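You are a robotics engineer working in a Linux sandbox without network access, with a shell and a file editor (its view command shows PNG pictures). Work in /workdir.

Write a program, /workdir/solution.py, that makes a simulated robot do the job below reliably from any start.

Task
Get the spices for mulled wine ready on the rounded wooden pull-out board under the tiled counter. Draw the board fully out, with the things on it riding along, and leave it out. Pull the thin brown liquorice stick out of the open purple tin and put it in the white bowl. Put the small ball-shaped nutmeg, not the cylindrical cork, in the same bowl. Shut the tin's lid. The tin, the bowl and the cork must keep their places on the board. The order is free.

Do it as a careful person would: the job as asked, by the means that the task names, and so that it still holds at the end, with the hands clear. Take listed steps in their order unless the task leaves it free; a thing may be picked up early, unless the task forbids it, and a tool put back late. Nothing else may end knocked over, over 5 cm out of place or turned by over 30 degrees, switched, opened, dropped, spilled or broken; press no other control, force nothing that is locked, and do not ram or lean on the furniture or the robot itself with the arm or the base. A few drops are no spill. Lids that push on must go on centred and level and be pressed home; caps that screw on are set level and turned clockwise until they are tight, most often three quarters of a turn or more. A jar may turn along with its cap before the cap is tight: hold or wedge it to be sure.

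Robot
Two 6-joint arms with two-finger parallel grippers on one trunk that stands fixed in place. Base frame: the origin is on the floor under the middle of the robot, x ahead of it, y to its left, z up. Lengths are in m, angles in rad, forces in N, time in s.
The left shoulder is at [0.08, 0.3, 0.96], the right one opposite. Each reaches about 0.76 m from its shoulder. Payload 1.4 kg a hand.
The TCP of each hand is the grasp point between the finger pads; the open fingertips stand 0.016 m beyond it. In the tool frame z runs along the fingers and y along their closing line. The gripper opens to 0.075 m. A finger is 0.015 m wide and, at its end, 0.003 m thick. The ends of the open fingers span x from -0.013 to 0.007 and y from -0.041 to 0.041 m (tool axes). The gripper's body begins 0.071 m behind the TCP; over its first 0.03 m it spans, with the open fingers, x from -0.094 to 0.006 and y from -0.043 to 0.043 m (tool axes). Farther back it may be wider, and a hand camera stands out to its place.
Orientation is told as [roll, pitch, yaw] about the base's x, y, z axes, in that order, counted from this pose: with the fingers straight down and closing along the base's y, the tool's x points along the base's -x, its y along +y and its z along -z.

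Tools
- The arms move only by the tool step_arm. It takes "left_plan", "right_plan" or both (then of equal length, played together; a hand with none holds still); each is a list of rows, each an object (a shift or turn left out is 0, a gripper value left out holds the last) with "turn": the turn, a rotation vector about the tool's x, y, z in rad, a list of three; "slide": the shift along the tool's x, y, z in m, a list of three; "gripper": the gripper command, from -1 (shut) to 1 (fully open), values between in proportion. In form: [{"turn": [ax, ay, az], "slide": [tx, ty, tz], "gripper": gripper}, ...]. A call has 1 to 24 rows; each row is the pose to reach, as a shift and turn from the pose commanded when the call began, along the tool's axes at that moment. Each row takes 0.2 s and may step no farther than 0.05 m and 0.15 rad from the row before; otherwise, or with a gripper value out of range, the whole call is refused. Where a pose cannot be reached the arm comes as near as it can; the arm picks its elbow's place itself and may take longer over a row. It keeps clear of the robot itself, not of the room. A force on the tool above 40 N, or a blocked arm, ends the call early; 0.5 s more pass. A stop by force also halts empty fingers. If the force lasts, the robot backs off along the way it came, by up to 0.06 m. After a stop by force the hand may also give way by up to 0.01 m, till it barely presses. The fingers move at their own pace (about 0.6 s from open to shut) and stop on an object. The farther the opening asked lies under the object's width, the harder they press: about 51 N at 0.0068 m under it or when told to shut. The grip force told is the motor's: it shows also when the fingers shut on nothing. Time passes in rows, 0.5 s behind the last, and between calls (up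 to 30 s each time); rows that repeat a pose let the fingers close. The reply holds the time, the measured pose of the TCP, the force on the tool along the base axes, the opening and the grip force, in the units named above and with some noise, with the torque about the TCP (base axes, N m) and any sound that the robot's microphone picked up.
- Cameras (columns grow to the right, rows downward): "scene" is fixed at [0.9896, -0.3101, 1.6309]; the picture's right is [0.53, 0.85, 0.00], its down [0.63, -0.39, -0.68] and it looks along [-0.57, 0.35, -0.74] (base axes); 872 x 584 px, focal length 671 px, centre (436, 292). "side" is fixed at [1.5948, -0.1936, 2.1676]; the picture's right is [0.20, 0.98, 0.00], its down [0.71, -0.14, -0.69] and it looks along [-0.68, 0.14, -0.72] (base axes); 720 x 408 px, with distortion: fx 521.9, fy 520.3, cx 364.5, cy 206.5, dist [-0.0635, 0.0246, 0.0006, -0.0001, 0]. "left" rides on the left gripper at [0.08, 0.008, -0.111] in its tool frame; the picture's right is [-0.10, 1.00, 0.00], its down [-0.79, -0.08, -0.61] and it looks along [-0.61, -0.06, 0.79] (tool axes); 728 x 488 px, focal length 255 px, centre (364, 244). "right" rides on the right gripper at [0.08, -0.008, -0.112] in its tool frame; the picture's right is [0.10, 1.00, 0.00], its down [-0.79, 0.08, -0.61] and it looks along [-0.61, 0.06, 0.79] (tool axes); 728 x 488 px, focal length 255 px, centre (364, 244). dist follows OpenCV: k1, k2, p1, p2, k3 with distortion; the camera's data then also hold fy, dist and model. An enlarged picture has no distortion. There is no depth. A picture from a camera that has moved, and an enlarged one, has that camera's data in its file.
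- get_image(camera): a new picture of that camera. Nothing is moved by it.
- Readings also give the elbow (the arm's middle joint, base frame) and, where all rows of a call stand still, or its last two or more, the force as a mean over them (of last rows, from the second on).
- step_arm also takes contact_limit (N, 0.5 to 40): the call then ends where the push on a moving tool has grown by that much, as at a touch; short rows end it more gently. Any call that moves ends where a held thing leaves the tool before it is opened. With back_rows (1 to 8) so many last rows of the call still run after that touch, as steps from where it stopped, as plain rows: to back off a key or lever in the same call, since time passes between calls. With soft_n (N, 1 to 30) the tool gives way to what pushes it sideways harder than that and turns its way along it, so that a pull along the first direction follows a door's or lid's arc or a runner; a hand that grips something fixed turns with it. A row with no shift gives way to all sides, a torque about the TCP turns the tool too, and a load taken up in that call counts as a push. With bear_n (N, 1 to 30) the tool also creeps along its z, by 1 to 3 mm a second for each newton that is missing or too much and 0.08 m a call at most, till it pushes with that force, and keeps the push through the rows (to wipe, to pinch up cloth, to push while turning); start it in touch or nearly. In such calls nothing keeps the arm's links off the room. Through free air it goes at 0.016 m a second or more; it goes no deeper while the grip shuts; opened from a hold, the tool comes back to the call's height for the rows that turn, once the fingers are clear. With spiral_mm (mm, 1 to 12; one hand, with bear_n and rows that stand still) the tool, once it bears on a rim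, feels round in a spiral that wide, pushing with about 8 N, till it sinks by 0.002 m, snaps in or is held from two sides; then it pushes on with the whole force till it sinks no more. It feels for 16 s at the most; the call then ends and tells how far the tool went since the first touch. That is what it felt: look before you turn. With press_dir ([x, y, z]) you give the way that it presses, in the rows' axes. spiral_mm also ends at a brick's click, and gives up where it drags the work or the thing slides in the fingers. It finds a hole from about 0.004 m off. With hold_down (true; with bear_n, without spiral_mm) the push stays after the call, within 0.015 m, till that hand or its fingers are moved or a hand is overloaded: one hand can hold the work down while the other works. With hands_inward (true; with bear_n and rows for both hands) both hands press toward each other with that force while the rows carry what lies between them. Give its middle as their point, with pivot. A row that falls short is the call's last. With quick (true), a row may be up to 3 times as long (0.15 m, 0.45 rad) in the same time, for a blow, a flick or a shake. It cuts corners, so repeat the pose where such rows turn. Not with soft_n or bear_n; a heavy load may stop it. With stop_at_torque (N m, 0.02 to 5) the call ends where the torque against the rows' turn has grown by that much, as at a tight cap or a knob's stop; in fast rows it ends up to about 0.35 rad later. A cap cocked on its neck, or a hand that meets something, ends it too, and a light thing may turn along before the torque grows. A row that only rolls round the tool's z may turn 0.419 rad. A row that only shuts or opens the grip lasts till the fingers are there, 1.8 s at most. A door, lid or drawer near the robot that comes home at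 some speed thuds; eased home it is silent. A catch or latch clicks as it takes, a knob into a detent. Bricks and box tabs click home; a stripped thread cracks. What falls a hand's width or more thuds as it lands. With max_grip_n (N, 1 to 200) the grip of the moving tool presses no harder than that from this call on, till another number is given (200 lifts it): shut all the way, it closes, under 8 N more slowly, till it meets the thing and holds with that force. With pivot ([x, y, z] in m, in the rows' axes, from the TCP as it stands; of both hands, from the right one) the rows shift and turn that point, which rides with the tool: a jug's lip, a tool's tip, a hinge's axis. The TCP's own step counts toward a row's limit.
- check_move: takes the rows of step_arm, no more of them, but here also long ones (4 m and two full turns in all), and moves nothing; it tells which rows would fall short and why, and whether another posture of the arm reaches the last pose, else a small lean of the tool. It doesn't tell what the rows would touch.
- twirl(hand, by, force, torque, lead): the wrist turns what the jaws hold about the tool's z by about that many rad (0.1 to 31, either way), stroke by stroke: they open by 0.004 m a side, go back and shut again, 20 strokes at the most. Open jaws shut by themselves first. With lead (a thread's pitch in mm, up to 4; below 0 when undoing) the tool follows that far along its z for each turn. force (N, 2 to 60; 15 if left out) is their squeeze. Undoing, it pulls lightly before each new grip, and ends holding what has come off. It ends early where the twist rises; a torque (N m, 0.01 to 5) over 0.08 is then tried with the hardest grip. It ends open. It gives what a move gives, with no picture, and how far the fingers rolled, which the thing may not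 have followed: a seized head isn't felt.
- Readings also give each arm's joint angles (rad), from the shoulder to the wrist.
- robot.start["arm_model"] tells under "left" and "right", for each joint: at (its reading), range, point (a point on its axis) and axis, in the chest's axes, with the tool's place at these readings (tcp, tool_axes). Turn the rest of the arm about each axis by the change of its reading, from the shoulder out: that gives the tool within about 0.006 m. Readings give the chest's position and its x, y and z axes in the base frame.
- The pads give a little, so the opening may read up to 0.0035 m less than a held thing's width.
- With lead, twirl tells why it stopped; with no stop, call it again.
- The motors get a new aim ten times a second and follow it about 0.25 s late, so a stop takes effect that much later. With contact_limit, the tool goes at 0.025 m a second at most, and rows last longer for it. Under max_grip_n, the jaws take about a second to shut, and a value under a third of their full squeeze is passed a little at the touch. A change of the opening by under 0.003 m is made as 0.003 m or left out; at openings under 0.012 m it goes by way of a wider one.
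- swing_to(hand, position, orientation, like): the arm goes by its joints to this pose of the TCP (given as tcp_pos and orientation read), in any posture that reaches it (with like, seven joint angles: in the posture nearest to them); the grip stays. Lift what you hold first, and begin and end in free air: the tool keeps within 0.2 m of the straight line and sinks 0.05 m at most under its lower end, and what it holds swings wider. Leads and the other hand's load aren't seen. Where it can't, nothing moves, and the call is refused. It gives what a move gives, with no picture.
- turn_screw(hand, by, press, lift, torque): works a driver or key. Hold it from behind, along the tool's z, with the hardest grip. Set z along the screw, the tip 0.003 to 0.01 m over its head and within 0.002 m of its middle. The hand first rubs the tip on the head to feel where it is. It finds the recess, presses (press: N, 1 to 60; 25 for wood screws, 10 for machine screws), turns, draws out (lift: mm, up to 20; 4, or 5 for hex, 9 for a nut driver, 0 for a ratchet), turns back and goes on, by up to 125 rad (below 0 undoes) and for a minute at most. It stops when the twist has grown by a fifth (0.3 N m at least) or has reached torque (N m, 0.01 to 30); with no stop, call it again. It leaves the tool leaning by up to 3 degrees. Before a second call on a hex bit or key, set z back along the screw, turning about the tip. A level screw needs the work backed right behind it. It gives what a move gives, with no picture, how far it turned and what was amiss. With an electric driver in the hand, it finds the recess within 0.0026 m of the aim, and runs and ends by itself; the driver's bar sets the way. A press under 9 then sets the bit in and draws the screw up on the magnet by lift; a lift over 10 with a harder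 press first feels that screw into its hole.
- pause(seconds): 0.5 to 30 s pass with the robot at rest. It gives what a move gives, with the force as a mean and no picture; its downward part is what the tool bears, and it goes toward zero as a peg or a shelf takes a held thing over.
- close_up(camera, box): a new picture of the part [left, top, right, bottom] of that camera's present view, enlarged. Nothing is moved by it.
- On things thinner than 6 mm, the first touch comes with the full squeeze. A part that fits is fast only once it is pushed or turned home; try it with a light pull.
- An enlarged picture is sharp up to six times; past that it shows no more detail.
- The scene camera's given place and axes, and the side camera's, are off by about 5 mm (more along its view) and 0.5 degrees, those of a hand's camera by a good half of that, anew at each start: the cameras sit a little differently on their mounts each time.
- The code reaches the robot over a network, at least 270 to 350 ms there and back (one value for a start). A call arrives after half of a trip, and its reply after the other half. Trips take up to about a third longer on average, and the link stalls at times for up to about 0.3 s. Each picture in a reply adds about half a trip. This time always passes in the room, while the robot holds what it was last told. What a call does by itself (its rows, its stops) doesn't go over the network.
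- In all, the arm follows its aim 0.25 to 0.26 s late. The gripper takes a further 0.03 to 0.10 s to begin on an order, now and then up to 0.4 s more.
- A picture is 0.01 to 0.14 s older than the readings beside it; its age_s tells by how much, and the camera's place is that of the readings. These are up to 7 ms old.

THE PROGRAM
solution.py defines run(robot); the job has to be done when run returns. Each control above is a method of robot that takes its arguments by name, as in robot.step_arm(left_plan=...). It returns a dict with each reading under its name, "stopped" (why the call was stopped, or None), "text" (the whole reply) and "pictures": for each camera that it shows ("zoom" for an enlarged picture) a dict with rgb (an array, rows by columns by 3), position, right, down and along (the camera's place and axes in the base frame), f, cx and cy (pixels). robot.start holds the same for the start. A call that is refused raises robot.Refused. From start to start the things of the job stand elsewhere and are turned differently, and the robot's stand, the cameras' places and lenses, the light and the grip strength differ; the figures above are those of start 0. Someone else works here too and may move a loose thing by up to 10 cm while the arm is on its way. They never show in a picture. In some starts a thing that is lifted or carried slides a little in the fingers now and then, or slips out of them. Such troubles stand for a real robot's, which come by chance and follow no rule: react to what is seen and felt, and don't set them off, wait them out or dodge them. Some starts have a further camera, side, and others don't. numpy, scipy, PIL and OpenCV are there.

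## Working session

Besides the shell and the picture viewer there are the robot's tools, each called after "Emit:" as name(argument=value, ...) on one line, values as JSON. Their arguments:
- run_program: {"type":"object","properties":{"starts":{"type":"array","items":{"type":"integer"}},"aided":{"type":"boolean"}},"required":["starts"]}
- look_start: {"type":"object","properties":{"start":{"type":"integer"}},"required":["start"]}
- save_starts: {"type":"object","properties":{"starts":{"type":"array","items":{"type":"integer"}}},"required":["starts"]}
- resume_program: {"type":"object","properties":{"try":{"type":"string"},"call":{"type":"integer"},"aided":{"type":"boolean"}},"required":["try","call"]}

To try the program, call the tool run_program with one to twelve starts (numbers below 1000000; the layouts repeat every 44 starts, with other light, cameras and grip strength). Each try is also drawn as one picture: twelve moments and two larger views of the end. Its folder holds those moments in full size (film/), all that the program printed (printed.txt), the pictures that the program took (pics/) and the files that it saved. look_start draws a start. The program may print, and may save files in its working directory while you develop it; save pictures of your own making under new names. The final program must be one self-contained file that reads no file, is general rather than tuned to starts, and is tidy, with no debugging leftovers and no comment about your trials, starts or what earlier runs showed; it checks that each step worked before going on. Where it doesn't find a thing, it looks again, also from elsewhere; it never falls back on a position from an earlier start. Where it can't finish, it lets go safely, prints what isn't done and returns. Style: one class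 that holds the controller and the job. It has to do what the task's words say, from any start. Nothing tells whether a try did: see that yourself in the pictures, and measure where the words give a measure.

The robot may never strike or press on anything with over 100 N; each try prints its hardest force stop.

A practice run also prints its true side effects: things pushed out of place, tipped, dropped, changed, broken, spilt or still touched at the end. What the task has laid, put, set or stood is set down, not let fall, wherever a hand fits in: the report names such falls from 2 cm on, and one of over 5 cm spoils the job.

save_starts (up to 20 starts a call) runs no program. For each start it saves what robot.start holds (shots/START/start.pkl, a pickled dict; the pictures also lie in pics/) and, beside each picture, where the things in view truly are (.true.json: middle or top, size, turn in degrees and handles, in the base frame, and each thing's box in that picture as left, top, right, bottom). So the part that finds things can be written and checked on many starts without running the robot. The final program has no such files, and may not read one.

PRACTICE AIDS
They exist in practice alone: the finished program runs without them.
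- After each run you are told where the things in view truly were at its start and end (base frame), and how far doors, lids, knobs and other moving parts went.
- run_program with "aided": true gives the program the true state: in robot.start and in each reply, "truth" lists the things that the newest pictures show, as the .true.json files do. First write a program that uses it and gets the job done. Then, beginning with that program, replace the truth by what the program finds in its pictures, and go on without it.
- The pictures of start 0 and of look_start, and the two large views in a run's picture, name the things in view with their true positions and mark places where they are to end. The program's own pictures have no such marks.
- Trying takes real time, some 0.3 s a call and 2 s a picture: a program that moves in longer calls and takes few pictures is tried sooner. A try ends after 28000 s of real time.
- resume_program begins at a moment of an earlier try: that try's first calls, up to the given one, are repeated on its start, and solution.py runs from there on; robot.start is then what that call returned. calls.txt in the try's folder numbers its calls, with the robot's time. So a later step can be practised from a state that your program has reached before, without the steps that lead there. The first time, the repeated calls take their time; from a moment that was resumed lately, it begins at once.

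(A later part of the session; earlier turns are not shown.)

```bash
cd /workdir; wc -l dev/n/job.py; sed -n 1,420p dev/n/job.py
```

```text
1215 dev/n/job.py
"""Gets the spices for mulled wine ready on the pull-out board.

The scene camera places models of the counter, the board, the tin and the bowl. Each hand's camera is matched
to the same models, which tells how the arm's joints differ from their readings. All grips and paths are then
chosen by reach and by clearance from these models. Poses are 4 x 4 matrices; lengths are in m, angles in rad.
"""
from itertools import product

import cv2
import numpy as np
from numpy.linalg import inv, norm
from scipy.ndimage import map_coordinates
from scipy.spatial import ConvexHull
from scipy.spatial.transform import Rotation

X, Y, Z = np.eye(3)
HANDS, VESSELS = ("right", "left"), ("tin", "bowl")
JOINTS = [0, 1, 3, 4, 5, 6]
PARKED, REACHING = np.array([[-0.55, -0.1, 1.9, 1.1, 1.57, 0.0], [0.3, 0.6, 1.6, 0.3, 1.4, 0.0]])
ELBOW_STRAIGHT, ELBOW_BENT = 0.28, 0.8
JOINT_RESERVE = np.array([0.04, 0.04, 0.16, 0.04, 0.15, 0.04])
JOINT_DOUBT = np.r_[np.radians([1.2, 1.5, 1.5, 3, 2, 2]), 0.008, 0.008, 0.004]
JOINT_PLAY = np.r_[np.radians([0.15, 0.15, 0.15, 0.4, 0.4, 0.5]), 0, 0, 0]

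# Sections through the hand, in tool axes: z, least x, greatest x, and the thickness or the half width.
FINGER = [(0.016, -0.003, 0.004, 0.004), (-0.015, -0.025, 0.006, 0.0086), (-0.052, -0.049, 0.006, 0.024),
          (-0.071, -0.092, 0.006, 0.024)]
HAND_BLOCKS = [[(-0.071, -0.094, 0.006, 0.044), (-0.105, -0.094, 0.006, 0.044)],
               [(-0.105, -0.074, -0.014, 0.03), (-0.19, -0.074, -0.014, 0.03)],
               [(-0.106, -0.014, 0.065, 0.01), (-0.126, -0.014, 0.065, 0.01)],
               [(-0.1, 0.065, 0.1, 0.022), (-0.135, 0.065, 0.1, 0.022)]]
LINK_RADIUS, FULLY_OPEN = 0.05, 0.075

# The furniture and the vessels. Their frames lie in the board's top, with x toward the board's front.
BOARD_TOP, BOARD_THICKNESS, BOARD_FRONT = 0.8, 0.028, np.array([0.277, 0.315])
BOARD_OUT = 0.18
COUNTER_HEIGHTS = (0.05, 0.1)
TIN_HALF, TIN_HEIGHT, TIN_FLOOR = np.array([0.055, 0.07]), 0.064, 0.004
HINGE, LID_THICKNESS, LID_OPEN = np.array([0.056, 0, 0.066]), 0.004, np.radians(110)
CLASP = np.array([[-0.066, -0.009, 0.002], [-0.066, 0.009, 0.002]])
BOWL_PROFILE = [(0.035, 0), (0.048, 0.012), (0.064, 0.03), (0.071, 0.046), (0.075, 0.061)]
BOWL_RADIUS, BOWL_HEIGHT, BOWL_DEPTH = 0.073, 0.061, 0.057
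BOWL_PINCH, BOWL_FLARE = np.array([0.071, 0, 0.053]), 0.3

# The loose things as capsules along their frame's x: half length and radius; then the opening that takes them.
CAPSULES = {"stick": (0.0375, 0.005), "nutmeg": (0.001, 0.0105), "cork": (0.011, 0.0115)}
OPENINGS = {"stick": 0.026, "nutmeg": 0.046, "bowl": 0.032}
TILTS = np.radians([0, 7, 14, 21, 28, 34, 39, 43, 46, 48, 50, 57])

PURPLE, GREY, WOOD, WHITE = range(4)
HUES = {"tin": PURPLE, "bowl": WHITE, "board": WOOD, "counter": WHITE}
# The ways in which a surface may outshine a brown thing on it, as weights of log red, green and blue.
BACKDROPS = {"tin": [(2.5, -9, 7)], "bowl": [(0, 0, 2.5)], "board": [(4.5, 0, 0), (1.5, 6, -7.5)]}
# The evidence that a thing needs on each surface, and how much less will do where it is known to lie.
NEEDED = {"stick": {"tin": 0.35, "bowl": 0.3, "board": 0.48}, "nutmeg": {"tin": 0.52, "bowl": 0.3, "board": 0.45},
          "cork": {"board": 0.35}}
KNOWN = 0.13


def pose(place=(0, 0, 0), axes=np.eye(3)):
    place = np.asarray(place, float)
    frame = np.zeros(np.broadcast_shapes(place.shape[:-1], axes.shape[:-2]) + (4, 4))
    frame[..., :3, :3], frame[..., :3, 3], frame[..., 3, 3] = axes, place, 1
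    return frame


def turn(axis, angle):
    vector = np.asarray(angle, float)[..., None] * axis
    return pose(axes=Rotation.from_rotvec(vector.reshape(-1, 3)).as_matrix().reshape(vector.shape + (3,)))


def turn_vector(frame):
    return Rotation.from_matrix(frame[..., :3, :3].reshape(-1, 3, 3)).as_rotvec().reshape(frame.shape[:-2] + (3,))


def pointing(heading, tilt, lean=0.0):
    """Tool axes with the fingers tilted from straight down toward a heading, the camera behind them."""
    return turn(Z, heading) @ turn(Y, np.pi - np.asarray(tilt)) @ turn(X, lean)


def apply(frame, points):
    return points @ frame[..., :3, :3].swapaxes(-1, -2) + frame[..., None, :3, 3]


def unit(vector):
    return vector / (norm(vector, axis=-1, keepdims=True) + 1e-12)


def least_step(slopes, miss):
    """The damped least-squares step that makes up for a miss."""
    return np.linalg.solve(slopes @ slopes.swapaxes(-1, -2) + 1e-4 * np.eye(6), slopes @ miss[..., None])[..., 0]


def strain(joints):
    """How near an arm is to a stretched elbow or a straight wrist, where its friction reads as a large force."""
    return np.maximum(ELBOW_BENT - joints[..., 2], 0) + np.maximum(0.4 - np.sin(joints[..., 4]), 0)


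def grid(*values):
    """All combinations of the values, one to a row."""
    return np.stack(np.meshgrid(*values, indexing="ij"), -1).reshape(-1, len(values)).astype(float)


def resample(path, strides, count):
    """A path with steps of these lengths, cut anew into so many even steps."""
    run = np.append(0, np.cumsum(strides))
    return np.stack([np.interp(np.linspace(0, run[-1], count + 1), run, values) for values in path.T], 1)


def lathe(profile, count=36):
    """Points on the rings (radius, height) of a round thing."""
    angle = np.linspace(0, 2 * np.pi, count, endpoint=False)
    return np.vstack([np.c_[r * np.cos(angle), r * np.sin(angle), np.full(count, z)] for r, z in profile])


def rounded_box(half, heights, radius=0.0065):
    corners = grid((-1, 1), (-1, 1), heights) * np.append(half - radius, 1)
    return (corners[:, None] + lathe([(radius, 0)], 8)).reshape(-1, 3)


def swell(points, radius):
    """Points round a ball at each of these points."""
    return (points[:, None] + radius * lathe([(0.6, -0.8), (1, 0), (0.6, 0.8)], 8)).reshape(-1, 3)


def box_distance(points, centre, half):
    beyond = np.abs(points - centre) - half
    return norm(np.maximum(beyond, 0), axis=-1) + np.minimum(beyond.max(-1), 0)


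def hull_distance(points, corners):
    """At least how far points are from a convex part."""
    planes = np.unique(ConvexHull(corners).equations.round(6), axis=0)
    return np.maximum.reduce([points @ plane[:3] + plane[3] for plane in planes])


def border(half, height):
    """Points round a level rectangle."""
    share = np.linspace(-1, 1, 15)
    return np.vstack([grid(share, (-1, 1), [1]), grid((-1, 1), share, [1])]) * [*half, height]


def skin(corners, spacing):
    """Points all over a block that is given by its eight corners."""
    corners = corners.reshape(2, 2, 2, 3)
    for axis in range(3):
        length = norm(np.diff(corners, axis=axis), axis=-1).max()
        share = np.linspace(0, 1, int(length / spacing) + 2)
        corners = np.moveaxis(np.tensordot(np.c_[1 - share, share], corners, (1, axis)), 0, axis)
    outer = np.ones(corners.shape[:3], bool)
    outer[1:-1, 1:-1, 1:-1] = False
    return corners[outer]


def finger_blocks(opening):
    return [np.array([(x, side * (opening / 2 + y), z) for z, x0, x1, thick in FINGER[k:k + 2]
                      for x in (x0, x1) for y in (0, thick)]) for k in range(3) for side in (1, -1)]


def hand_blocks():
    return [np.array([(x, y, z) for z, x0, x1, half in block for x in (x0, x1) for y in (-half, half)])
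            for block in HAND_BLOCKS]


def make_view(picture):
    """A picture as its camera, its log colours and a map for each hue."""
    logs = np.log(cv2.GaussianBlur(picture["rgb"].astype(np.float32), (0, 0), 0.8) + 12)
    red, green, blue = np.moveaxis(logs, -1, 0)
    purple = np.clip(np.minimum(red + blue - 2 * green, 2 * (red - green) + 0.1), -0.1, 0.6)
    axes = np.stack([picture[key] for key in ("right", "down", "along")], 1)
    return {"frame": pose(picture["position"], axes), "f": picture["f"], "logs": logs,
            "centre": np.array([picture["cx"], picture["cy"]]) - 0.5, "clear": np.ones(red.shape, bool),
            "hues": np.stack([purple, np.minimum(blue - red, 0), np.maximum(green - blue, 0), blue / 2])}


def project(view, points):
    local = (points - view["frame"][:3, 3]) @ view["frame"][:3, :3]
    return local[..., :2] / np.maximum(local[..., 2:], 0.005) * view["f"] + view["centre"]


def sample(image, pixels, layer=None):
    where = [pixels[..., 1], pixels[..., 0]]
    if layer is not None:
        where.insert(0, np.broadcast_to(layer, pixels.shape[:-1]))
    return map_coordinates(image, where, order=0 if image.dtype == bool else 1)


def cover(view, parts, grow=0):
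    """The pixels that these convex parts cover."""
    mask = np.zeros(view["clear"].shape, np.uint8)
    for part in parts:
        part = part[(part - view["frame"][:3, 3]) @ view["frame"][:3, 2] > 0.005]
        if len(part) > 2:
            cv2.fillConvexPoly(mask, cv2.convexHull(np.round(project(view, part)).astype(np.int32)), 1)
    return cv2.dilate(mask, np.ones((2 * grow + 1,) * 2, np.uint8)) > 0


def outline(view, parts, hues, others=()):
    """Points on the outline of convex parts, their outward normals in the picture, and their hues."""
    found = []
    for k, (part, hue) in enumerate(zip(parts, hues)):
        pixels = project(view, part)
        ring = cv2.convexHull(pixels.astype(np.float32), returnPoints=False)[:, 0]
        ring = np.append(ring, ring[0])
        sides = np.diff(pixels[ring], axis=0)
        run = np.append(0, np.cumsum(norm(sides, axis=1)))
        marks = np.arange(0, run[-1], 5)
        points = np.stack([np.interp(marks, run, values) for values in part[ring].T], 1)
        normals = unit(sides[np.searchsorted(run, marks, "right") - 1, ::-1] * [1, -1])
        at = project(view, points)
        keep = ~sample(cover(view, [*parts[:k], *parts[k + 1:], *others], 2), at)
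        keep &= (np.abs(at - view["centre"]) < np.array(view["clear"].shape[::-1]) / 2 + 60).all(1)
        found.append((points[keep], normals[keep], np.full(keep.sum(), hue)))
    return [np.concatenate(column) for column in zip(*found)]


def contrast(view, pixels, normals, hues, reach):
    """By how much the hue drops across these edge points, and which of them are in sight."""
    inner, outer = pixels - reach * normals, pixels + reach * normals
    seen = sample(view["clear"], inner) & sample(view["clear"], outer)
    return (sample(view["hues"], inner, hues) - sample(view["hues"], outer, hues)) * seen, seen


class Job:
    """The controller of both arms, and the job."""

    def __init__(self, robot):
        self.robot, self.state = robot, robot.start
        self.random = np.random.default_rng(0)
        self.chest = pose(self.state["chest position"], np.transpose(self.state["chest axes"]))
        self.fixed_cameras = [name for name in ("scene", "side") if name in robot.start["pictures"]]
        self.camera_shift = {name: np.zeros(3) for name in robot.start["pictures"]}
        self.error = {hand: np.zeros(9) for hand in HANDS}
        self.doubt = {hand: np.diag(JOINT_DOUBT ** 2) for hand in HANDS}
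        self.frames = {}
        self.places = {}
        self.things = {}
        self.whereabouts = {"stick": "tin", "nutmeg": "board", "cork": "board"}
        self.lifted = set()
        self.relays = {"stick": 0, "nutmeg": 0}
        self.lid = LID_OPEN
        self.drawn = None
        self.held = None
        self.working = None

    # Kinematics

    def joints(self, hand):
        return np.array(self.state[hand + "_joint angles"])[JOINTS]

    def opening(self, hand):
        return self.state[hand + "_gripper_width"]

    def chain(self, hand, joints, corrected=True):
        """The tool's pose, and a point on each joint's axis with that axis."""
        model, error = self.robot.start["arm_model"][hand], self.error[hand] * corrected
        frame = np.broadcast_to(pose(error[6:]) @ self.chest, joints.shape[:-1] + (4, 4))
        points, axes = [], []
        for k, index in enumerate(JOINTS):
            point, axis = np.array(model["point"][index]), unit(np.array(model["axis"][index]))
            points.append(frame[..., :3, :3] @ point + frame[..., :3, 3])
            axes.append(frame[..., :3, :3] @ axis)
            frame = frame @ pose(point) @ turn(axis, joints[..., k] + error[k] - model["at"][index]) @ pose(-point)
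        return frame @ pose(model["tcp"], np.transpose(model["tool_axes"])), np.stack(points, -2), np.stack(axes, -2)

    def tool(self, hand):
        return self.chain(hand, self.joints(hand))[0]

    def base(self, hand):
        return self.chain(hand, PARKED)[1][0]

    def limits(self, hand):
        low, high = np.array(self.robot.start["arm_model"][hand]["range"])[JOINTS].T
        low[2] = ELBOW_STRAIGHT
        return low, high

    def solve(self, hand, tools, guess):
        """The joint angles that come nearest to tool poses, and what they have to spare (below 0: out of reach)."""
        low, high = self.limits(hand)
        joints = np.broadcast_to(guess, tools.shape[:-2] + (6,))
        for _ in range(16):
            tool, points, axes = self.chain(hand, joints)
            miss = np.concatenate([(tools - tool)[..., :3, 3], 0.2 * turn_vector(tools @ tool.swapaxes(-1, -2))], -1)
            if np.abs(miss).max() < 1e-4:
                break
            slopes = np.concatenate([np.cross(axes, tool[..., None, :3, 3] - points), 0.2 * axes], -1)
            step = least_step(slopes, miss)
            stuck = np.where(step < 0, joints <= low, joints >= high)
            step = least_step(slopes * ~stuck[..., None], miss)
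            joints = np.clip(joints + step / np.maximum(2 * np.abs(step).max(-1, keepdims=True), 1), low, high)
        slack = (np.minimum(joints - low, high - joints) - JOINT_RESERVE).min(-1)
        return joints, np.where(norm(miss, axis=-1) < 1e-3, slack, -1)

    # The models of the room and of the arms

    def lid_frame(self):
        return self.frames["tin"] @ pose(HINGE) @ turn(Y, self.lid) @ pose(-TIN_HALF[0] * X)

    def parts(self, *names):
        """The convex parts of those named things that have been found; an open lid comes last."""
        board = lathe([(1, 0), (1, -BOARD_THICKNESS)], 72) * np.append(BOARD_FRONT, 1)
        height = TIN_HEIGHT if self.lid else HINGE[2] + LID_THICKNESS
        shapes = {"tin": rounded_box(TIN_HALF, (0, height)), "bowl": lathe(BOWL_PROFILE),
                  "board": np.vstack([board[board[:, 0] >= 0], board[board[:, 0] >= 0] * [0, 1, 1] - 0.15 * X]),
                  "counter": grid((-0.3, 0), np.linspace(-0.5, 0.5, 11), COUNTER_HEIGHTS)}
        parts = [apply(self.frames[name], shapes[name]) for name in names if name in self.frames]
        if "tin" in names and "tin" in self.frames and self.lid:
            parts.append(apply(self.lid_frame(), rounded_box(TIN_HALF, (0, LID_THICKNESS))))
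        return parts

    def arm_parts(self, hand):
        tool, points, _ = self.chain(hand, self.joints(hand))
        links = [swell(points[k:k + 2], LINK_RADIUS) for k in range(1, 5)]
        return [apply(tool, block) for block in finger_blocks(self.opening(hand)) + hand_blocks()], links

    def inside_edge(self, points):
        """How far points lie within the board's edge, seen from above."""
        local = apply(inv(self.frames["board"]), points)[..., :2]
        return (1 - norm(np.maximum(local, [0, -np.inf]) / BOARD_FRONT, axis=-1)) * BOARD_FRONT.mean()

    def thing_distance(self, name, points):
        half, radius = CAPSULES[name]
        return box_distance(apply(inv(self.things[name]), points), 0, half * X) - radius

    def distance(self, points):
        """How far points are from the nearest obstacle."""
        tin, bowl, counter = (apply(inv(self.frames[name]), points) for name in ("tin", "bowl", "counter"))
        lid = apply(inv(self.lid_frame()), points)
        across, above = norm(bowl[..., :2], axis=-1), bowl[..., 2] - BOWL_HEIGHT
        gaps = [np.maximum(box_distance(tin, 0, [*TIN_HALF + 0.002, TIN_HEIGHT]),
                           -box_distance(tin, (TIN_FLOOR + 1) * Z, [*TIN_HALF - 0.002, 1])),
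                box_distance(lid, LID_THICKNESS / 2 * Z, [*TIN_HALF, LID_THICKNESS / 2]),
                np.where(above > 0, np.hypot(across - BOWL_RADIUS, above),
                         np.abs(np.hypot(across / BOWL_RADIUS, above / BOWL_DEPTH) - 1) * 0.065) - 0.003,
                np.maximum(-self.inside_edge(points), np.abs(tin[..., 2] + BOARD_THICKNESS / 2) - BOARD_THICKNESS / 2),
                box_distance(counter, [-1, 0, -1], [1, 2, 1 + COUNTER_HEIGHTS[1]]),
                box_distance(points - self.chest[:3, 3], [0, 0, -0.5], [0.14, 0.44, 0.425])]
        return np.min(gaps + [self.thing_distance(name, points) for name in self.things], axis=0)

    def rims(self):
        """Points on the edges that may poke into the hand, and their radii."""
        rims = [(apply(self.frames["tin"], border(TIN_HALF, TIN_HEIGHT - 0.001)), 0.001),
                (apply(self.lid_frame(), np.vstack([border(TIN_HALF, LID_THICKNESS / 2), CLASP])), LID_THICKNESS / 2),
                (apply(self.frames["bowl"], lathe([(BOWL_RADIUS, BOWL_HEIGHT - 0.002)], 40)), 0.003)]
        rims += [(apply(frame, self.spine(name)), CAPSULES[name][1]) for name, frame in self.things.items()]
        return np.vstack([points for points, _ in rims]), np.hstack([[radius] * len(points) for points, radius in rims])

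    def clearance(self, hand, joints, opening, touching=False):
        """How far the arm stays from all obstacles. When touching, the fingertips and their load don't count."""
        blocks = (finger_blocks(opening) + hand_blocks())[2 * touching:]
        tool, pivots, _ = self.chain(hand, joints)
        rims, radii = self.rims()
        rims, share = apply(inv(tool), rims), np.linspace(0.3, 1, 6)[:, None]
        elbow, wrist, knuckle = np.split(pivots[..., 2:5, :], 3, -2)
        forearm = np.concatenate([elbow + share * (wrist - elbow), knuckle], -2)
        gaps = [self.distance(apply(tool, np.vstack([skin(block, 0.04) for block in blocks]))),
                self.distance(forearm) - LINK_RADIUS, *(hull_distance(rims, block) - radii for block in blocks)]
        if self.held and not touching:
            name, grasp = self.held
            gaps.append(self.distance(apply(tool @ grasp, self.spine(name))) - CAPSULES[name][1])
        return np.min([gap.min(-1) for gap in gaps], axis=0)

    @staticmethod
    def spine(name):
        return np.outer(np.linspace(-1, 1, 9), CAPSULES[name][0] * X)

    def rest_height(self, name, where, frames):
        """The height of a thing's middle when it lies there."""
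        half, radius = CAPSULES[name]
        if where == "bowl":
            ends = apply(inv(self.frames["bowl"]) @ frames, self.spine(name))
            across = np.minimum(norm(ends[..., :2], axis=-1).max(-1) / (BOWL_RADIUS - 0.003 - radius), 1)
            return BOARD_TOP + BOWL_HEIGHT - (BOWL_DEPTH - 0.003 - radius) * np.sqrt(1 - across ** 2)
        if where == "tin":
            return BOARD_TOP + radius + (TIN_FLOOR if self.lid > 0.5 else HINGE[2] + LID_THICKNESS)
        return BOARD_TOP + radius + half * (name == "cork")

    # Planning

    def choose(self, hand, routes, bonus, opening, enough=0.015, touching=True, least=0.0):
        """The best of these routes (rows of tool poses): its merit and its index.

        A route must be in reach and have the least clearance; more than enough brings no further merit.
        """
        best, order = (-np.inf, None), np.argsort(-bonus, kind="stable")
        for start in range(0, len(order), 150):
            some = order[start:start + 150]
            if best[0] > bonus[some[0]] + enough:
                break
            joints, slack = self.solve(hand, routes[some, 0], REACHING)
            some, joints = some[slack > 0], joints[slack > 0]
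            if len(some):
                joints, slack = self.solve(hand, routes[some], joints[:, None])
                reached = slack.min(1) > 0
                some, joints, slack = some[reached], joints[reached], slack.min(1)[reached]
            if len(some):
                gap = self.clearance(hand, joints, opening, touching).min(1)
                merit = bonus[some] + np.minimum(gap, enough) + 3 * np.minimum(gap - 0.006, 0)
                merit -= 0.015 * np.maximum(0.15 - slack, 0) + 1.5 * enough * strain(joints).max(1)
                merit[gap <= least] = -np.inf
                best = max(best, (merit.max(), some[merit.argmax()]), key=lambda choice: choice[0])
        return best

    def choose_hand(self, routes, bonus, opening):
        """The hand that does best on one of these routes, and that route's index, or None."""
        plans = {hand: self.choose(hand, routes, bonus - 0.01 * (hand == "left"), opening) for hand in HANDS}
        hand = max(HANDS, key=lambda arm: plans[arm][0])
        return hand, plans[hand][1]

    @staticmethod
    def from_above(tools, lift):
        """Routes down to these poses, a little aslant along the fingers."""
        upward = Z - 0.25 * tools[:, None, :3, 2] * [1, 1, 0]
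        return pose(upward * lift * np.array([[1], [0.6], [0.3], [0]])) @ tools[:, None]

    def plan_grasp(self, hand, name, frame, where):
        """The merit of the best way down to a thing, and that route."""
        if name == "stick":
            headings, leans, along = np.add.outer([0, np.pi], [-0.25, 0, 0.25]).ravel(), range(-3, 4), range(-2, 3)
        else:
```

```bash
cd /workdir; sed -n 420,830p dev/n/job.py
```

```text
        else:
            headings, leans, along = np.arange(24) * np.pi / 12, range(-1, 2), [0]
        heading, tilt, lean, along = (grid(headings, TILTS, leans, along) * [1, 1, 0.14, 0.01]).T
        tools = frame @ pose(np.outer(along, X)) @ pointing(heading, tilt, lean) @ pose([0.004, 0, -0.008])
        tips = apply(tools, np.vstack(finger_blocks(OPENINGS[name])[:2]))[..., 2].min(1)
        tools[:, 2, 3] += frame[2, 3] - CAPSULES[name][1] - tips
        bonus = -0.008 * np.abs(tilt - 0.35) - 0.016 * np.abs(lean) - 0.1 * np.abs(along)
        bonus -= 0.012 * np.abs(np.sin(heading)) * (name == "stick")
        routes = self.from_above(tools, 0.08 if where == "tin" else 0.06)
        merit, k = self.choose(hand, routes, bonus, OPENINGS[name], least=-0.01 * (where == "tin"))
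        return merit, None if k is None else routes[k]

    def set_downs(self, name, frame, tool, where, spots):
        """Ways to set a thing down at these spots: its frames there, the tool's routes, and how plain each is."""
        pitches = (-0.2, 0, 0.2) if name == "stick" else np.linspace(-0.6, 0.6, 7)
        index, yaw, pitch = grid(range(len(spots)), np.linspace(-np.pi, np.pi, 24, endpoint=False), pitches).T
        level = pose(spots[index.astype(int)]) @ turn(Z, yaw)
        frames = level @ pose(axes=frame[:3, :3])
        frames[:, 2, 3] = self.rest_height(name, where, frames)
        level[:, 2, 3] = frames[:, 2, 3] + 0.004 + CAPSULES[name][0] * np.abs(pitch)
        tools = level @ turn(tool[:3, 1], pitch) @ pose(-frame[:3, 3]) @ tool
        bonus = -0.001 * np.abs(yaw) - (0.025 if name == "stick" else 0.003) * np.abs(pitch)
        return frames, self.from_above(tools, 0.06), bonus

    def plan_into_bowl(self, hand, name, frame, tool):
        centre = self.frames["bowl"][:3, 3]
        spots = centre + np.vstack([0 * X, lathe([(0.018, 0)], 8)])
        frames, routes, bonus = self.set_downs(name, frame, tool, "bowl", spots)
        bonus -= 0.1 * norm((frames[:, :3, 3] - centre)[:, :2], axis=1)
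        for other in set(self.things) - {name}:
            gap = self.thing_distance(other, apply(frames, self.spine(name))).min(1) - CAPSULES[name][1]
            bonus += np.minimum(gap - 0.006, 0)
        merit, k = self.choose(hand, routes, bonus, 2 * CAPSULES[name][1] + 0.012)
        return (merit, None, None) if k is None else (merit, routes[k], frames[k])

    def prospect(self, hand, name, frame, where):
        """The merit of a hand's grip on a thing, and whether that hand can bring it on to the bowl."""
        merit, route = self.plan_grasp(hand, name, frame, where)
        return merit, route is not None and self.plan_into_bowl(hand, name, frame, route[-1])[0] > 0.003

    def plan_relay(self, hand, name, frame, tool):
        """A free spot on the board where this hand can set a thing down, best one that suits the other hand."""
        spots = apply(self.frames["board"], grid(np.arange(-0.12, 0.26, 0.02), np.arange(-0.28, 0.28, 0.02), [0.025]))
        other, urge = HANDS[hand == "right"], 0.012 * (1 + self.relays[name])
        reach = norm((spots - self.base(hand))[:, :2], axis=1)
        spots = spots[(self.distance(spots) > 0.024) & (self.inside_edge(spots) > 0.035) & (reach < 0.68)]
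        spots = spots[box_distance(apply(inv(self.frames["tin"]), spots), 0, [*TIN_HALF, 1]) > 0]
        spots = spots[norm(spots - self.frames["bowl"][:3, 3], axis=1) > BOWL_RADIUS + 0.02]
        frames, routes, bonus = self.set_downs(name, frame, tool, "board", spots)
        spines = apply(frames, self.spine(name))
        bonus += 0.3 * np.minimum(self.inside_edge(spines).min(1) - 0.05, 0)
        bonus += np.minimum(np.min([self.distance(spines + rise * Z) for rise in (0.015, 0.055)], (0, 2)) - 0.02, 0)
        bonus -= np.interp(norm((frames[:, :3, 3] - self.base(other))[:, :2], axis=1), (0.5, 0.68), (0, 0.8 * urge))
        best = (-np.inf, None, None)
        for _ in range(8):
            merit, k = self.choose(hand, routes, bonus, OPENINGS[name], 0.02)
            if k is None or merit < best[0]:
                break
            lid, self.lid = self.lid, 0.0
            onward, direct = self.prospect(other, name, frames[k], "board")
            self.lid = lid
            merit += np.clip(onward - 0.01, -urge, 0) if direct else -urge
            best = max(best, (merit, routes[k], frames[k]), key=lambda choice: choice[0])
            far = norm(apply(frames, self.spine(name)) - spines[k], axis=-1).max(1) > 0.04
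            frames, routes, bonus, spines = frames[far], routes[far], bonus[far], spines[far]
        return best

    # Motion

    def strides(self, hand, paths):
        """The length of each step along paths of joint angles, in which turns and the joints' own ways count."""
        tools = self.chain(hand, paths)[0]
        steps = inv(tools[..., :-1, :, :]) @ tools[..., 1:, :, :]
        return np.maximum.reduce([norm(steps[..., :3, 3], axis=-1), 0.25 * norm(turn_vector(steps), axis=-1),
                                  0.25 * np.abs(np.diff(paths, axis=-2)).max(-1)])

    def subdivide(self, hand, path, pace):
        """The way from the arm's present joint angles along a path, in even steps no longer than pace."""
        path = resample(np.vstack([self.joints(hand), path]), np.ones(len(path)), 8 * len(path) + 32)
        strides = self.strides(hand, path)
        return resample(path, strides, int(strides.sum() / pace) + 1)

    def play(self, hand, path, pace):
        """Moves the arm along a path in short stretches, each of which makes up for the lag of the one before.

        It goes on after a stop that the arm's strain accounts for.
        """
        path, stops = self.subdivide(hand, path, pace)[1:], 0
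        while len(path):
            count = int(np.ceil(len(path) / np.ceil(len(path) / 8)))
            tools = self.chain(hand, self.subdivide(hand, path[:count], pace)[:25], False)[0]
            moves = inv(tools[0]) @ tools[1:]
            self.step(hand, [{"slide": move[:3, 3].tolist(), "turn": turn_vector(move).tolist()} for move in moves])
            if self.state["stopped"]:
                stops += 1
                if stops > 2 or strain(self.joints(hand)) < 0.1:
                    raise RuntimeError(f"the {hand} arm was stopped: {self.state['stopped']}")
                count = np.argmin(norm(path[:count] - self.joints(hand), axis=1))
            path = path[count:]

    def step(self, hand, rows, **options):
        self.state = self.robot.step_arm(**{hand + "_plan": rows}, **options)

    def grip(self, hand, opening, force=200):
        for _ in range(3):
            self.step(hand, [{"gripper": 2 * opening / FULLY_OPEN - 1}], max_grip_n=force)
            if not self.state["stopped"]:
                return
        raise RuntimeError(f"the {hand} fingers were stopped: {self.state['stopped']}")

    def slide(self, hand, *tools, pace=0.012):
        """Moves the tool through these poses in straight lines."""
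        path = [self.tool(hand)]
        for tool in tools:
            move = inv(path[-1]) @ tool
            share = np.linspace(0, 1, int(norm(move[:3, 3]) / 0.02) + 2)[1:]
            path.extend(path[-1] @ pose(np.outer(share, move[:3, 3])) @ turn(turn_vector(move), share))
        path = np.array(path[1:])
        joints = self.solve(hand, path, self.joints(hand))[0]
        if norm((self.chain(hand, joints)[0] - path)[:, :3, 3], axis=1).max() > 0.02:
            raise RuntimeError(f"the {hand} arm doesn't reach that far")
        self.play(hand, joints, pace)

    def press(self, hand, force):
        """Lets the tool sink till it bears on what is under it."""
        self.step(hand, [{"slide": [0, 0, 0]}] * 10, bear_n=force, press_dir=(-self.tool(hand)[2, :3]).tolist())

    def settle(self, hand, tool, within=0.002):
        """Makes up for the arm's lag till the tool is at this pose; its height counts less."""
        for _ in range(3):
            now = self.tool(hand)
            if norm((tool - now)[:3, 3] * [1, 1, 0.4]) < within and norm(turn_vector(inv(now) @ tool)) < 0.03:
                break
            self.slide(hand, tool)

    def creep(self, hand, start, end):
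        """Takes the tool along a line in short steps, each of which makes up for the lag of the one before."""
        way = (end - start)[:3, 3]
        self.settle(hand, start, 0.003)
        for share in np.linspace(0, 1, int(norm(way) / 0.012) + 2)[1:]:
            self.slide(hand, pose(share * way) @ start)

    def travel(self, hand, goal):
        """Takes the arm to these joint angles on a short curve that keeps clear; a load stays over the board."""
        start, share = self.joints(hand), np.linspace(0, 1, 41)[:, None]
        line = start + share * (goal - start)
        bends = np.hstack([3 * share * (1 - share) ** 2, 3 * share ** 2 * (1 - share)])
        margin = 0.045 if self.error[hand].any() else 0.06
        low, high = self.limits(hand)
        best = np.zeros((2, 6))
        for spread in (0,) + (0.4, 0.3, 0.2, 0.14, 0.1, 0.07, 0.05, 0.03) * 4:
            noise = spread * self.random.normal(size=(40 if spread else 1, 2, 6)) * [0.7, 1, 1.3, 1.5, 1, 0.7]
            tries = best + noise * (self.random.random(noise.shape) < 0.6)
            tries[0] = best
            curves = np.clip(line + bends @ tries, low, high)
            strides = self.strides(hand, curves)
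            paths = np.array([resample(curve, lengths, 28) for curve, lengths in zip(curves, strides)])
            gaps, places = self.clearance(hand, paths, self.opening(hand)), self.chain(hand, paths)[0][..., :3, 3]
            toll = 1 + 20 * np.maximum(1 - gaps / margin, 0) ** 2 + 500 * np.maximum(0.01 - gaps, 0) + 5 * strain(paths)
            if self.held:
                toll += 20 * np.maximum(0.04 - self.inside_edge(places), 0)
            cost = toll.mean(1) * strides.sum(1) + 0.5 * norm(np.diff(places, axis=1), axis=2).sum(1)
            k = np.argmin(cost + 0.01 * norm(tries, axis=2).sum(1))
            best, gap, ends = tries[k], gaps[k].min(), gaps[k, [0, -1]].min()
            if gap >= margin if spread == 0 else spread == 0.03 and gap > 0.9 * min(margin, ends):
                break
        path = self.subdivide(hand, curves[k, 1:], 0.008)
        if self.clearance(hand, path, self.opening(hand)).min() < min(0.01, ends - 0.002):
            raise RuntimeError(f"no clear path for the {hand} arm")
        self.play(hand, path[1:], 0.014 if self.held else 0.028)
        if norm((self.tool(hand) - self.chain(hand, goal)[0])[:3, 3]) > 0.035:
            raise RuntimeError(f"the {hand} arm is held up")

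    def approach(self, hand, tool):
        """Brings the tool to a pose in free air, after the other arm has made room."""
        if self.working != hand:
            self.park()
        self.working = hand
        goal, slack = self.solve(hand, tool, REACHING)
        if slack < -0.02:
            raise RuntimeError(f"the {hand} hand can't get there")
        self.travel(hand, goal)
        self.settle(hand, tool, 0.004)

    def park(self):
        if self.working:
            self.travel(self.working, PARKED)
        self.working = None

    # Seeing

    def align(self, view, edges, twists, spread):
        """Moves an outline along twists till it lies on the picture's edges.

        Gives the shift along each twist, its covariance, and how many points lie on an edge and are in sight.
        """
        points, normals, hues = edges
        motion = twists[:, :3] + np.cross(twists[:, 3:], points[:, None])
        stiffness, root = inv(spread), np.linalg.cholesky(spread)

        def pixels(shifts):
            return project(view, points + np.tensordot(shifts, motion, (-1, 1)))

        shift = np.zeros(len(twists))
        for scale, reach in ((1, 14), (0.7, 12), (0.4, 9), (0.2, 6), (0.1, 4)):
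            tries = np.vstack([shift, shift + scale * self.random.normal(size=(400, len(shift))) @ root.T])
            merit = np.clip(contrast(view, pixels(tries), normals, hues, reach)[0], -0.1, 0.35).sum(1)
            shift = tries[np.argmax(merit - 0.1 * (tries @ stiffness * tries).sum(1))]
        for reach in (10, 6, 4, 3, 2, 2):
            at, offsets = pixels(shift), np.arange(-2 * reach, 2 * reach + 1)
            slopes = ((pixels(shift + 1e-4 * np.eye(len(shift))) - at) * normals).sum(-1) / 1e-4
            drop, seen = contrast(view, at + offsets[:, None, None] * normals, normals, hues, 1.5 + reach / 4)
            weight, seen = np.maximum(drop, 0) ** 3, seen[2 * reach]
            peak = offsets[(weight * np.exp(-0.5 * (offsets / reach) ** 2)[:, None]).argmax(0)]
            weight *= np.abs(offsets[:, None] - peak) <= 3
            miss = offsets @ weight / (weight.sum(0) + 1e-9)
            trust = np.minimum(weight.max(0) / 0.25 ** 3, 1) * seen
            for _ in range(5):
                pull = slopes * trust / (1 + (2 * miss / reach) ** 2) ** 2 / (3 * reach)
                firmness = pull @ slopes.T + stiffness
                change = np.linalg.solve(firmness, pull @ miss - stiffness @ shift)
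                shift, miss = shift + change, miss - change @ slopes
        return shift, inv(firmness), ((np.abs(miss) < 2.5) & (trust > 0.2)).sum(), max(seen.sum(), 60)

    def edges(self, view, *names):
        parts = [(part, HUES[name]) for name in names for part in self.parts(name)]
        others = {"tin", "bowl", "counter" if "board" in names else "tin"} - set(names)
        edges = outline(view, *zip(*parts), self.parts(*others))
        if names[0] in ("board", "counter"):
            front = apply(inv(self.frames[names[0]]), edges[0])[:, 0] > (0.02 if names[0] == "board" else -0.001)
            edges = [column[front] for column in edges]
        return edges

    def fit(self, view, name, guesses, spread, least=0.45):
        """Finds where a modelled thing stands, starting from each guess; spread is in its x, y and yaw."""
        known, best = self.frames.get(name), (0, None)
        for guess in guesses:
            self.frames[name] = guess
            twists = np.array([[*guess[:3, 0], 0, 0, 0], [*guess[:3, 1], 0, 0, 0], [*np.cross(guess[:3, 3], Z), *Z]])
            (x, y, yaw), _, hits, seen = self.align(view, self.edges(view, name), twists, np.diag(spread) ** 2)
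            if hits > least * seen and hits > best[0]:
                best = (hits, guess @ pose([x, y, 0]) @ turn(Z, yaw))
        del self.frames[name]
        if best[0] or known is not None:
            self.frames[name] = best[1] if best[0] else known
        return best[0] > 0

    def seek(self, view, name):
        """Looks for a vessel round its old place, for it may have been moved."""
        guesses = self.frames[name] @ pose(np.vstack([0 * X, lathe([(0.04, 0), (0.08, 0)], 8)]))
        if name == "tin":
            guesses = (guesses[:, None] @ turn(Z, [0, -0.45, 0.45])).reshape(-1, 4, 4)
        return self.fit(view, name, guesses, (0.02, 0.02, 0.15 if name == "tin" else 0.001), 0.8)

    def picture(self, camera, around=None):
        """A view from a camera where it is believed to be; a fixed one is enlarged round the given points."""
        if camera in HANDS or around is None:
            view = make_view(self.robot.get_image(camera=camera)["pictures"][camera])
        else:
            whole = make_view(self.robot.start["pictures"][camera])
            pixels, size = project(whole, around), whole["clear"].shape[::-1]
            low, high = np.clip([pixels.min(0) - 10, pixels.max(0) + 10], 0, size)
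            half = max(*(high - low) / size, 0.2) * np.array(size) / 2
            middle = np.clip((low + high) / 2, half, size - half)
            box = [int(value) for value in (*(middle - half), *(middle + half))]
            view = make_view(self.robot.close_up(camera=camera, box=box)["pictures"]["zoom"])
        view["frame"] = view["frame"] @ pose(self.camera_shift[camera])
        if camera in HANDS:
            view["frame"] = self.tool(camera) @ inv(self.chain(camera, self.joints(camera), False)[0]) @ view["frame"]
        for hand in HANDS:
            blocks, links = self.arm_parts(hand)
            own = [*blocks[:4], np.vstack(blocks[4:7])]
            view["clear"] &= ~(cover(view, own, 3) if hand == camera else cover(view, blocks + links, 8))
        return view

    def look(self, camera, around=None):
        """A view that agrees with the models, or None. The scene camera moves the models, the others follow."""
        view = self.picture(camera, np.vstack(self.parts("tin", "bowl")) if around is None else around)
        if camera == "scene":
            for name, yaw in (("tin", 0.05), ("bowl", 0.001)):
                if not self.fit(view, name, [self.frames[name]], (0.012, 0.012, yaw), 0.55):
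                    self.seek(view, name)
            return view
        if camera in HANDS:
            before, points, axes = self.chain(camera, self.joints(camera))
            twists = -np.vstack([np.c_[np.cross(points, axes), axes], np.eye(6)[:3]])
            spread = self.doubt[camera] + np.diag(JOINT_PLAY ** 2)
        else:
            twists, spread = -np.c_[view["frame"][:3, :3].T, np.zeros((3, 3))], 0.02 ** 2 * np.eye(3)
        shift, doubt, hits, seen = self.align(view, self.edges(view, "tin", "bowl"), twists, spread)
        view["matched"] = hits > 0.55 * seen
        if view["matched"] and camera in HANDS:
            self.error[camera], self.doubt[camera] = self.error[camera] + shift, doubt
            view["frame"] = self.tool(camera) @ inv(before) @ view["frame"]
        elif view["matched"]:
            self.camera_shift[camera] += shift
            view["frame"] = view["frame"] @ pose(shift)
        return view if view["matched"] or camera in HANDS else None

    def peer(self, hand, target, side=0.0):
        """Takes a hand's camera to where it sees a point well."""
        toward = target - self.base(hand)
        swing, tilt, away = grid(np.linspace(-1.2, 1.2, 13), np.linspace(0.3, 1.1, 9), np.linspace(0.13, 0.25, 5)).T
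        axes = pointing(np.arctan2(toward[1], toward[0]) + swing, tilt)
        tools = pose(target) @ axes @ pose(-0.02 * X - np.outer(away, Z))
        bonus = -0.02 * np.abs(swing - side) - 0.02 * np.abs(tilt - 0.55) - 0.1 * away
        k = self.choose(hand, tools[:, None], bonus, self.opening(hand), 0.055, False)[1]
        if k is None:
            raise RuntimeError(f"the {hand} hand finds no place to look from")
        self.approach(hand, tools[k])

    def calibrate(self, hand):
        """Before a hand starts to work, it looks at the tin till its views match the models."""
        count = 2 if not self.error[hand].any() else int(self.working != hand)
        for side in (0.0, 0.5, -0.5, 0.25, -0.25, 0.8):
            if count:
                self.peer(hand, self.frames["tin"][:3, 3] + 0.04 * Z, side)
                count -= self.look(hand)["matched"]
        if count:
            self.park()
            self.look("scene")
            raise RuntimeError(f"the {hand} camera doesn't make out the tin")
        if "nutmeg" not in self.things:
            self.spot("nutmeg", [hand])

    def centre_camera(self, hand):
        """Finds from the fingers in its picture how a hand's camera sits on its mount."""
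        view = make_view(self.robot.start["pictures"][hand])
        tool = self.chain(hand, self.joints(hand), False)[0]
        edges = outline(view, [apply(tool, block) for block in finger_blocks(self.opening(hand))[:4]], [GREY] * 4)
        sides = apply(inv(tool), edges[0])[:, 2] > FINGER[2][0] + 0.002
        twists, spread = -np.c_[view["frame"][:3, :3].T, np.zeros((3, 3))], np.diag([0.003, 0.003, 0.005]) ** 2
        shift, _, hits, seen = self.align(view, [column[sides] for column in edges], twists, spread)
        self.camera_shift[hand] = shift * (hits > 0.2 * seen)

    def surface(self, view, where, name):
        """The pixels in which the tin's floor or lid, the bowl's inside or the board could show this thing."""
        shown, _, *lid = self.parts(where, "tin")
        hiding = self.parts("tin", "bowl", "counter") if where == "board" else lid
        hiding.append(swell(apply(self.lid_frame(), CLASP), 0.008))
        top = shown[:, 2].max()
        hidden = ~cover(view, [shown[shown[:, 2] > top - 0.001]]) | cover(view, hiding)
        for other, frame in self.things.items():
            if other != name and self.whereabouts[other] == where:
                halo = CAPSULES[other][1] * (3.5 if where == "board" else 1.3)
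                hidden |= cover(view, [swell(apply(frame, self.spine(other)), halo)])
        if where == "board":
            hidden |= view["hues"][PURPLE] > 0.25
        above = view["frame"][2, 3] > top + 0.015
        return view["clear"] & (cv2.dilate(np.uint8(hidden), np.ones((5, 5))) == 0) & above

    @staticmethod
    def evidence(view, shades, surface, frames, half, radius):
        """How sharply a ball's or a rod's outline shows at each of these frames: -0.4 to 0.6, 0 where hidden."""
        ends = (np.arange(12 if radius > 0.008 else 4) + 0.5) * np.pi / (6 if radius > 0.008 else 2)
        sides = grid(np.linspace(-1, 1, int(half / 0.0025) + 2)[1:-1], (-np.pi / 2, np.pi / 2))
        along, angle = np.vstack([np.c_[np.sign(np.cos(ends)), ends], sides]).T[:, None, :, None]
        centre, axis = frames[:, None, :3, 3], frames[:, None, :3, 0]
        ray = unit(centre - view["frame"][:3, 3])
        across = unit(np.cross(axis, ray))
        lengthwise, sidewise = np.cos(angle) * np.cross(ray, across), np.sin(angle) * across
        if half > radius / 2:
            squash = np.abs((ray * axis).sum(-1, keepdims=True))
            rim = centre + (half + radius) * along * axis + radius * (squash * lengthwise + sidewise)
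        else:
            rim = centre + radius * (lengthwise + sidewise)
        pixels = np.linspace(*(project(view, rim + off * (lengthwise + sidewise)) for off in (-0.005, 0.005)), 6)
        profiles = np.array([sample(shade, pixels) for shade in shades])
        steps = profiles[:, 2:] - profiles[:, :-2] - 0.35 * np.maximum(profiles[:, -1:] - profiles[:, :1], 0)
        steps = np.clip(steps, 0, 1).max(0) * np.array([0.85, 1, 1, 0.85])[:, None, None]
        return ((steps.max(0) - 0.4) * sample(surface, pixels[[0, -2]]).all(0)).mean(1)

    def search(self, view, name, where, near=None):
        """The best evidence for a thing on one surface, or close to a frame there, and its frame."""
        half, radius = CAPSULES[name]
        if near is not None:
            spots = near[:3, 3] + grid(*[np.arange(-0.015, 0.016, 0.003)] * 2, [0])
        elif where == "board":
            spots = apply(self.frames["board"], grid(np.arange(-0.15, 0.28, 0.004), np.arange(-0.32, 0.32, 0.004), [0]))
            spots = spots[(self.inside_edge(spots) > 0) & (apply(inv(self.frames["counter"]), spots)[:, 0] > 0.02)]
        else:
            reach = TIN_HALF - radius if where == "tin" else (0.03, 0.03)
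            spots = apply(self.frames[where], grid(*(np.arange(-r, r, 0.003) for r in reach), [0]))
        shades = [view["logs"] @ np.float32(cue) for cue in BACKDROPS[where]]
        surface = self.surface(view, where, name)

        def rate(tries, half):
            frames = pose(tries[:, :3]) @ turn(Z, tries[:, 3]) @ turn(Y, np.pi / 2 * (name == "cork"))
            frames[:, 2, 3] = self.rest_height(name, where, frames)
            return self.evidence(view, shades, surface, frames, half, radius), frames

        spots = np.c_[spots, np.zeros(len(spots))]
        spots = spots[np.argsort(-rate(spots, 0.0 if name == "stick" else half)[0])[:300]]
        tries = np.vstack([spots + [0, 0, 0, k * np.pi / 20] for k in range(20 if name == "stick" else 1)])
        best = tries[np.argmax(rate(tries, half)[0])]
        for scale in (1, 1, 0.5):
            steps = scale * self.random.normal(size=(400, 4)) * [0.002 + half / 4, 0.002, 0, 0.06 * (name == "stick")]
            tries = best + steps @ turn(Z, best[3]).T
            best = tries[np.argsort(-rate(tries, half)[0])[:25]].mean(0)
        score, frames = rate(best[None], half)
        return score[0], frames[0]

    def recognise(self, view, name, lenience=0.0):
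        """Tells whether a thing shows in a view. Its place is noted, or forgotten if that is seen to be empty."""
        searches, in_sight = [], 1
        if name in self.things:
            known, where = self.things[name], self.whereabouts[name]
            pixels = project(view, swell(apply(known, self.spine(name)), 1.3 * CAPSULES[name][1]))
            in_sight = sample(self.surface(view, where, name), pixels).mean()
            searches.append((where, known, (NEEDED[name][where] - KNOWN) * max(in_sight, 0.7)))
        if in_sight > 0.5:
```

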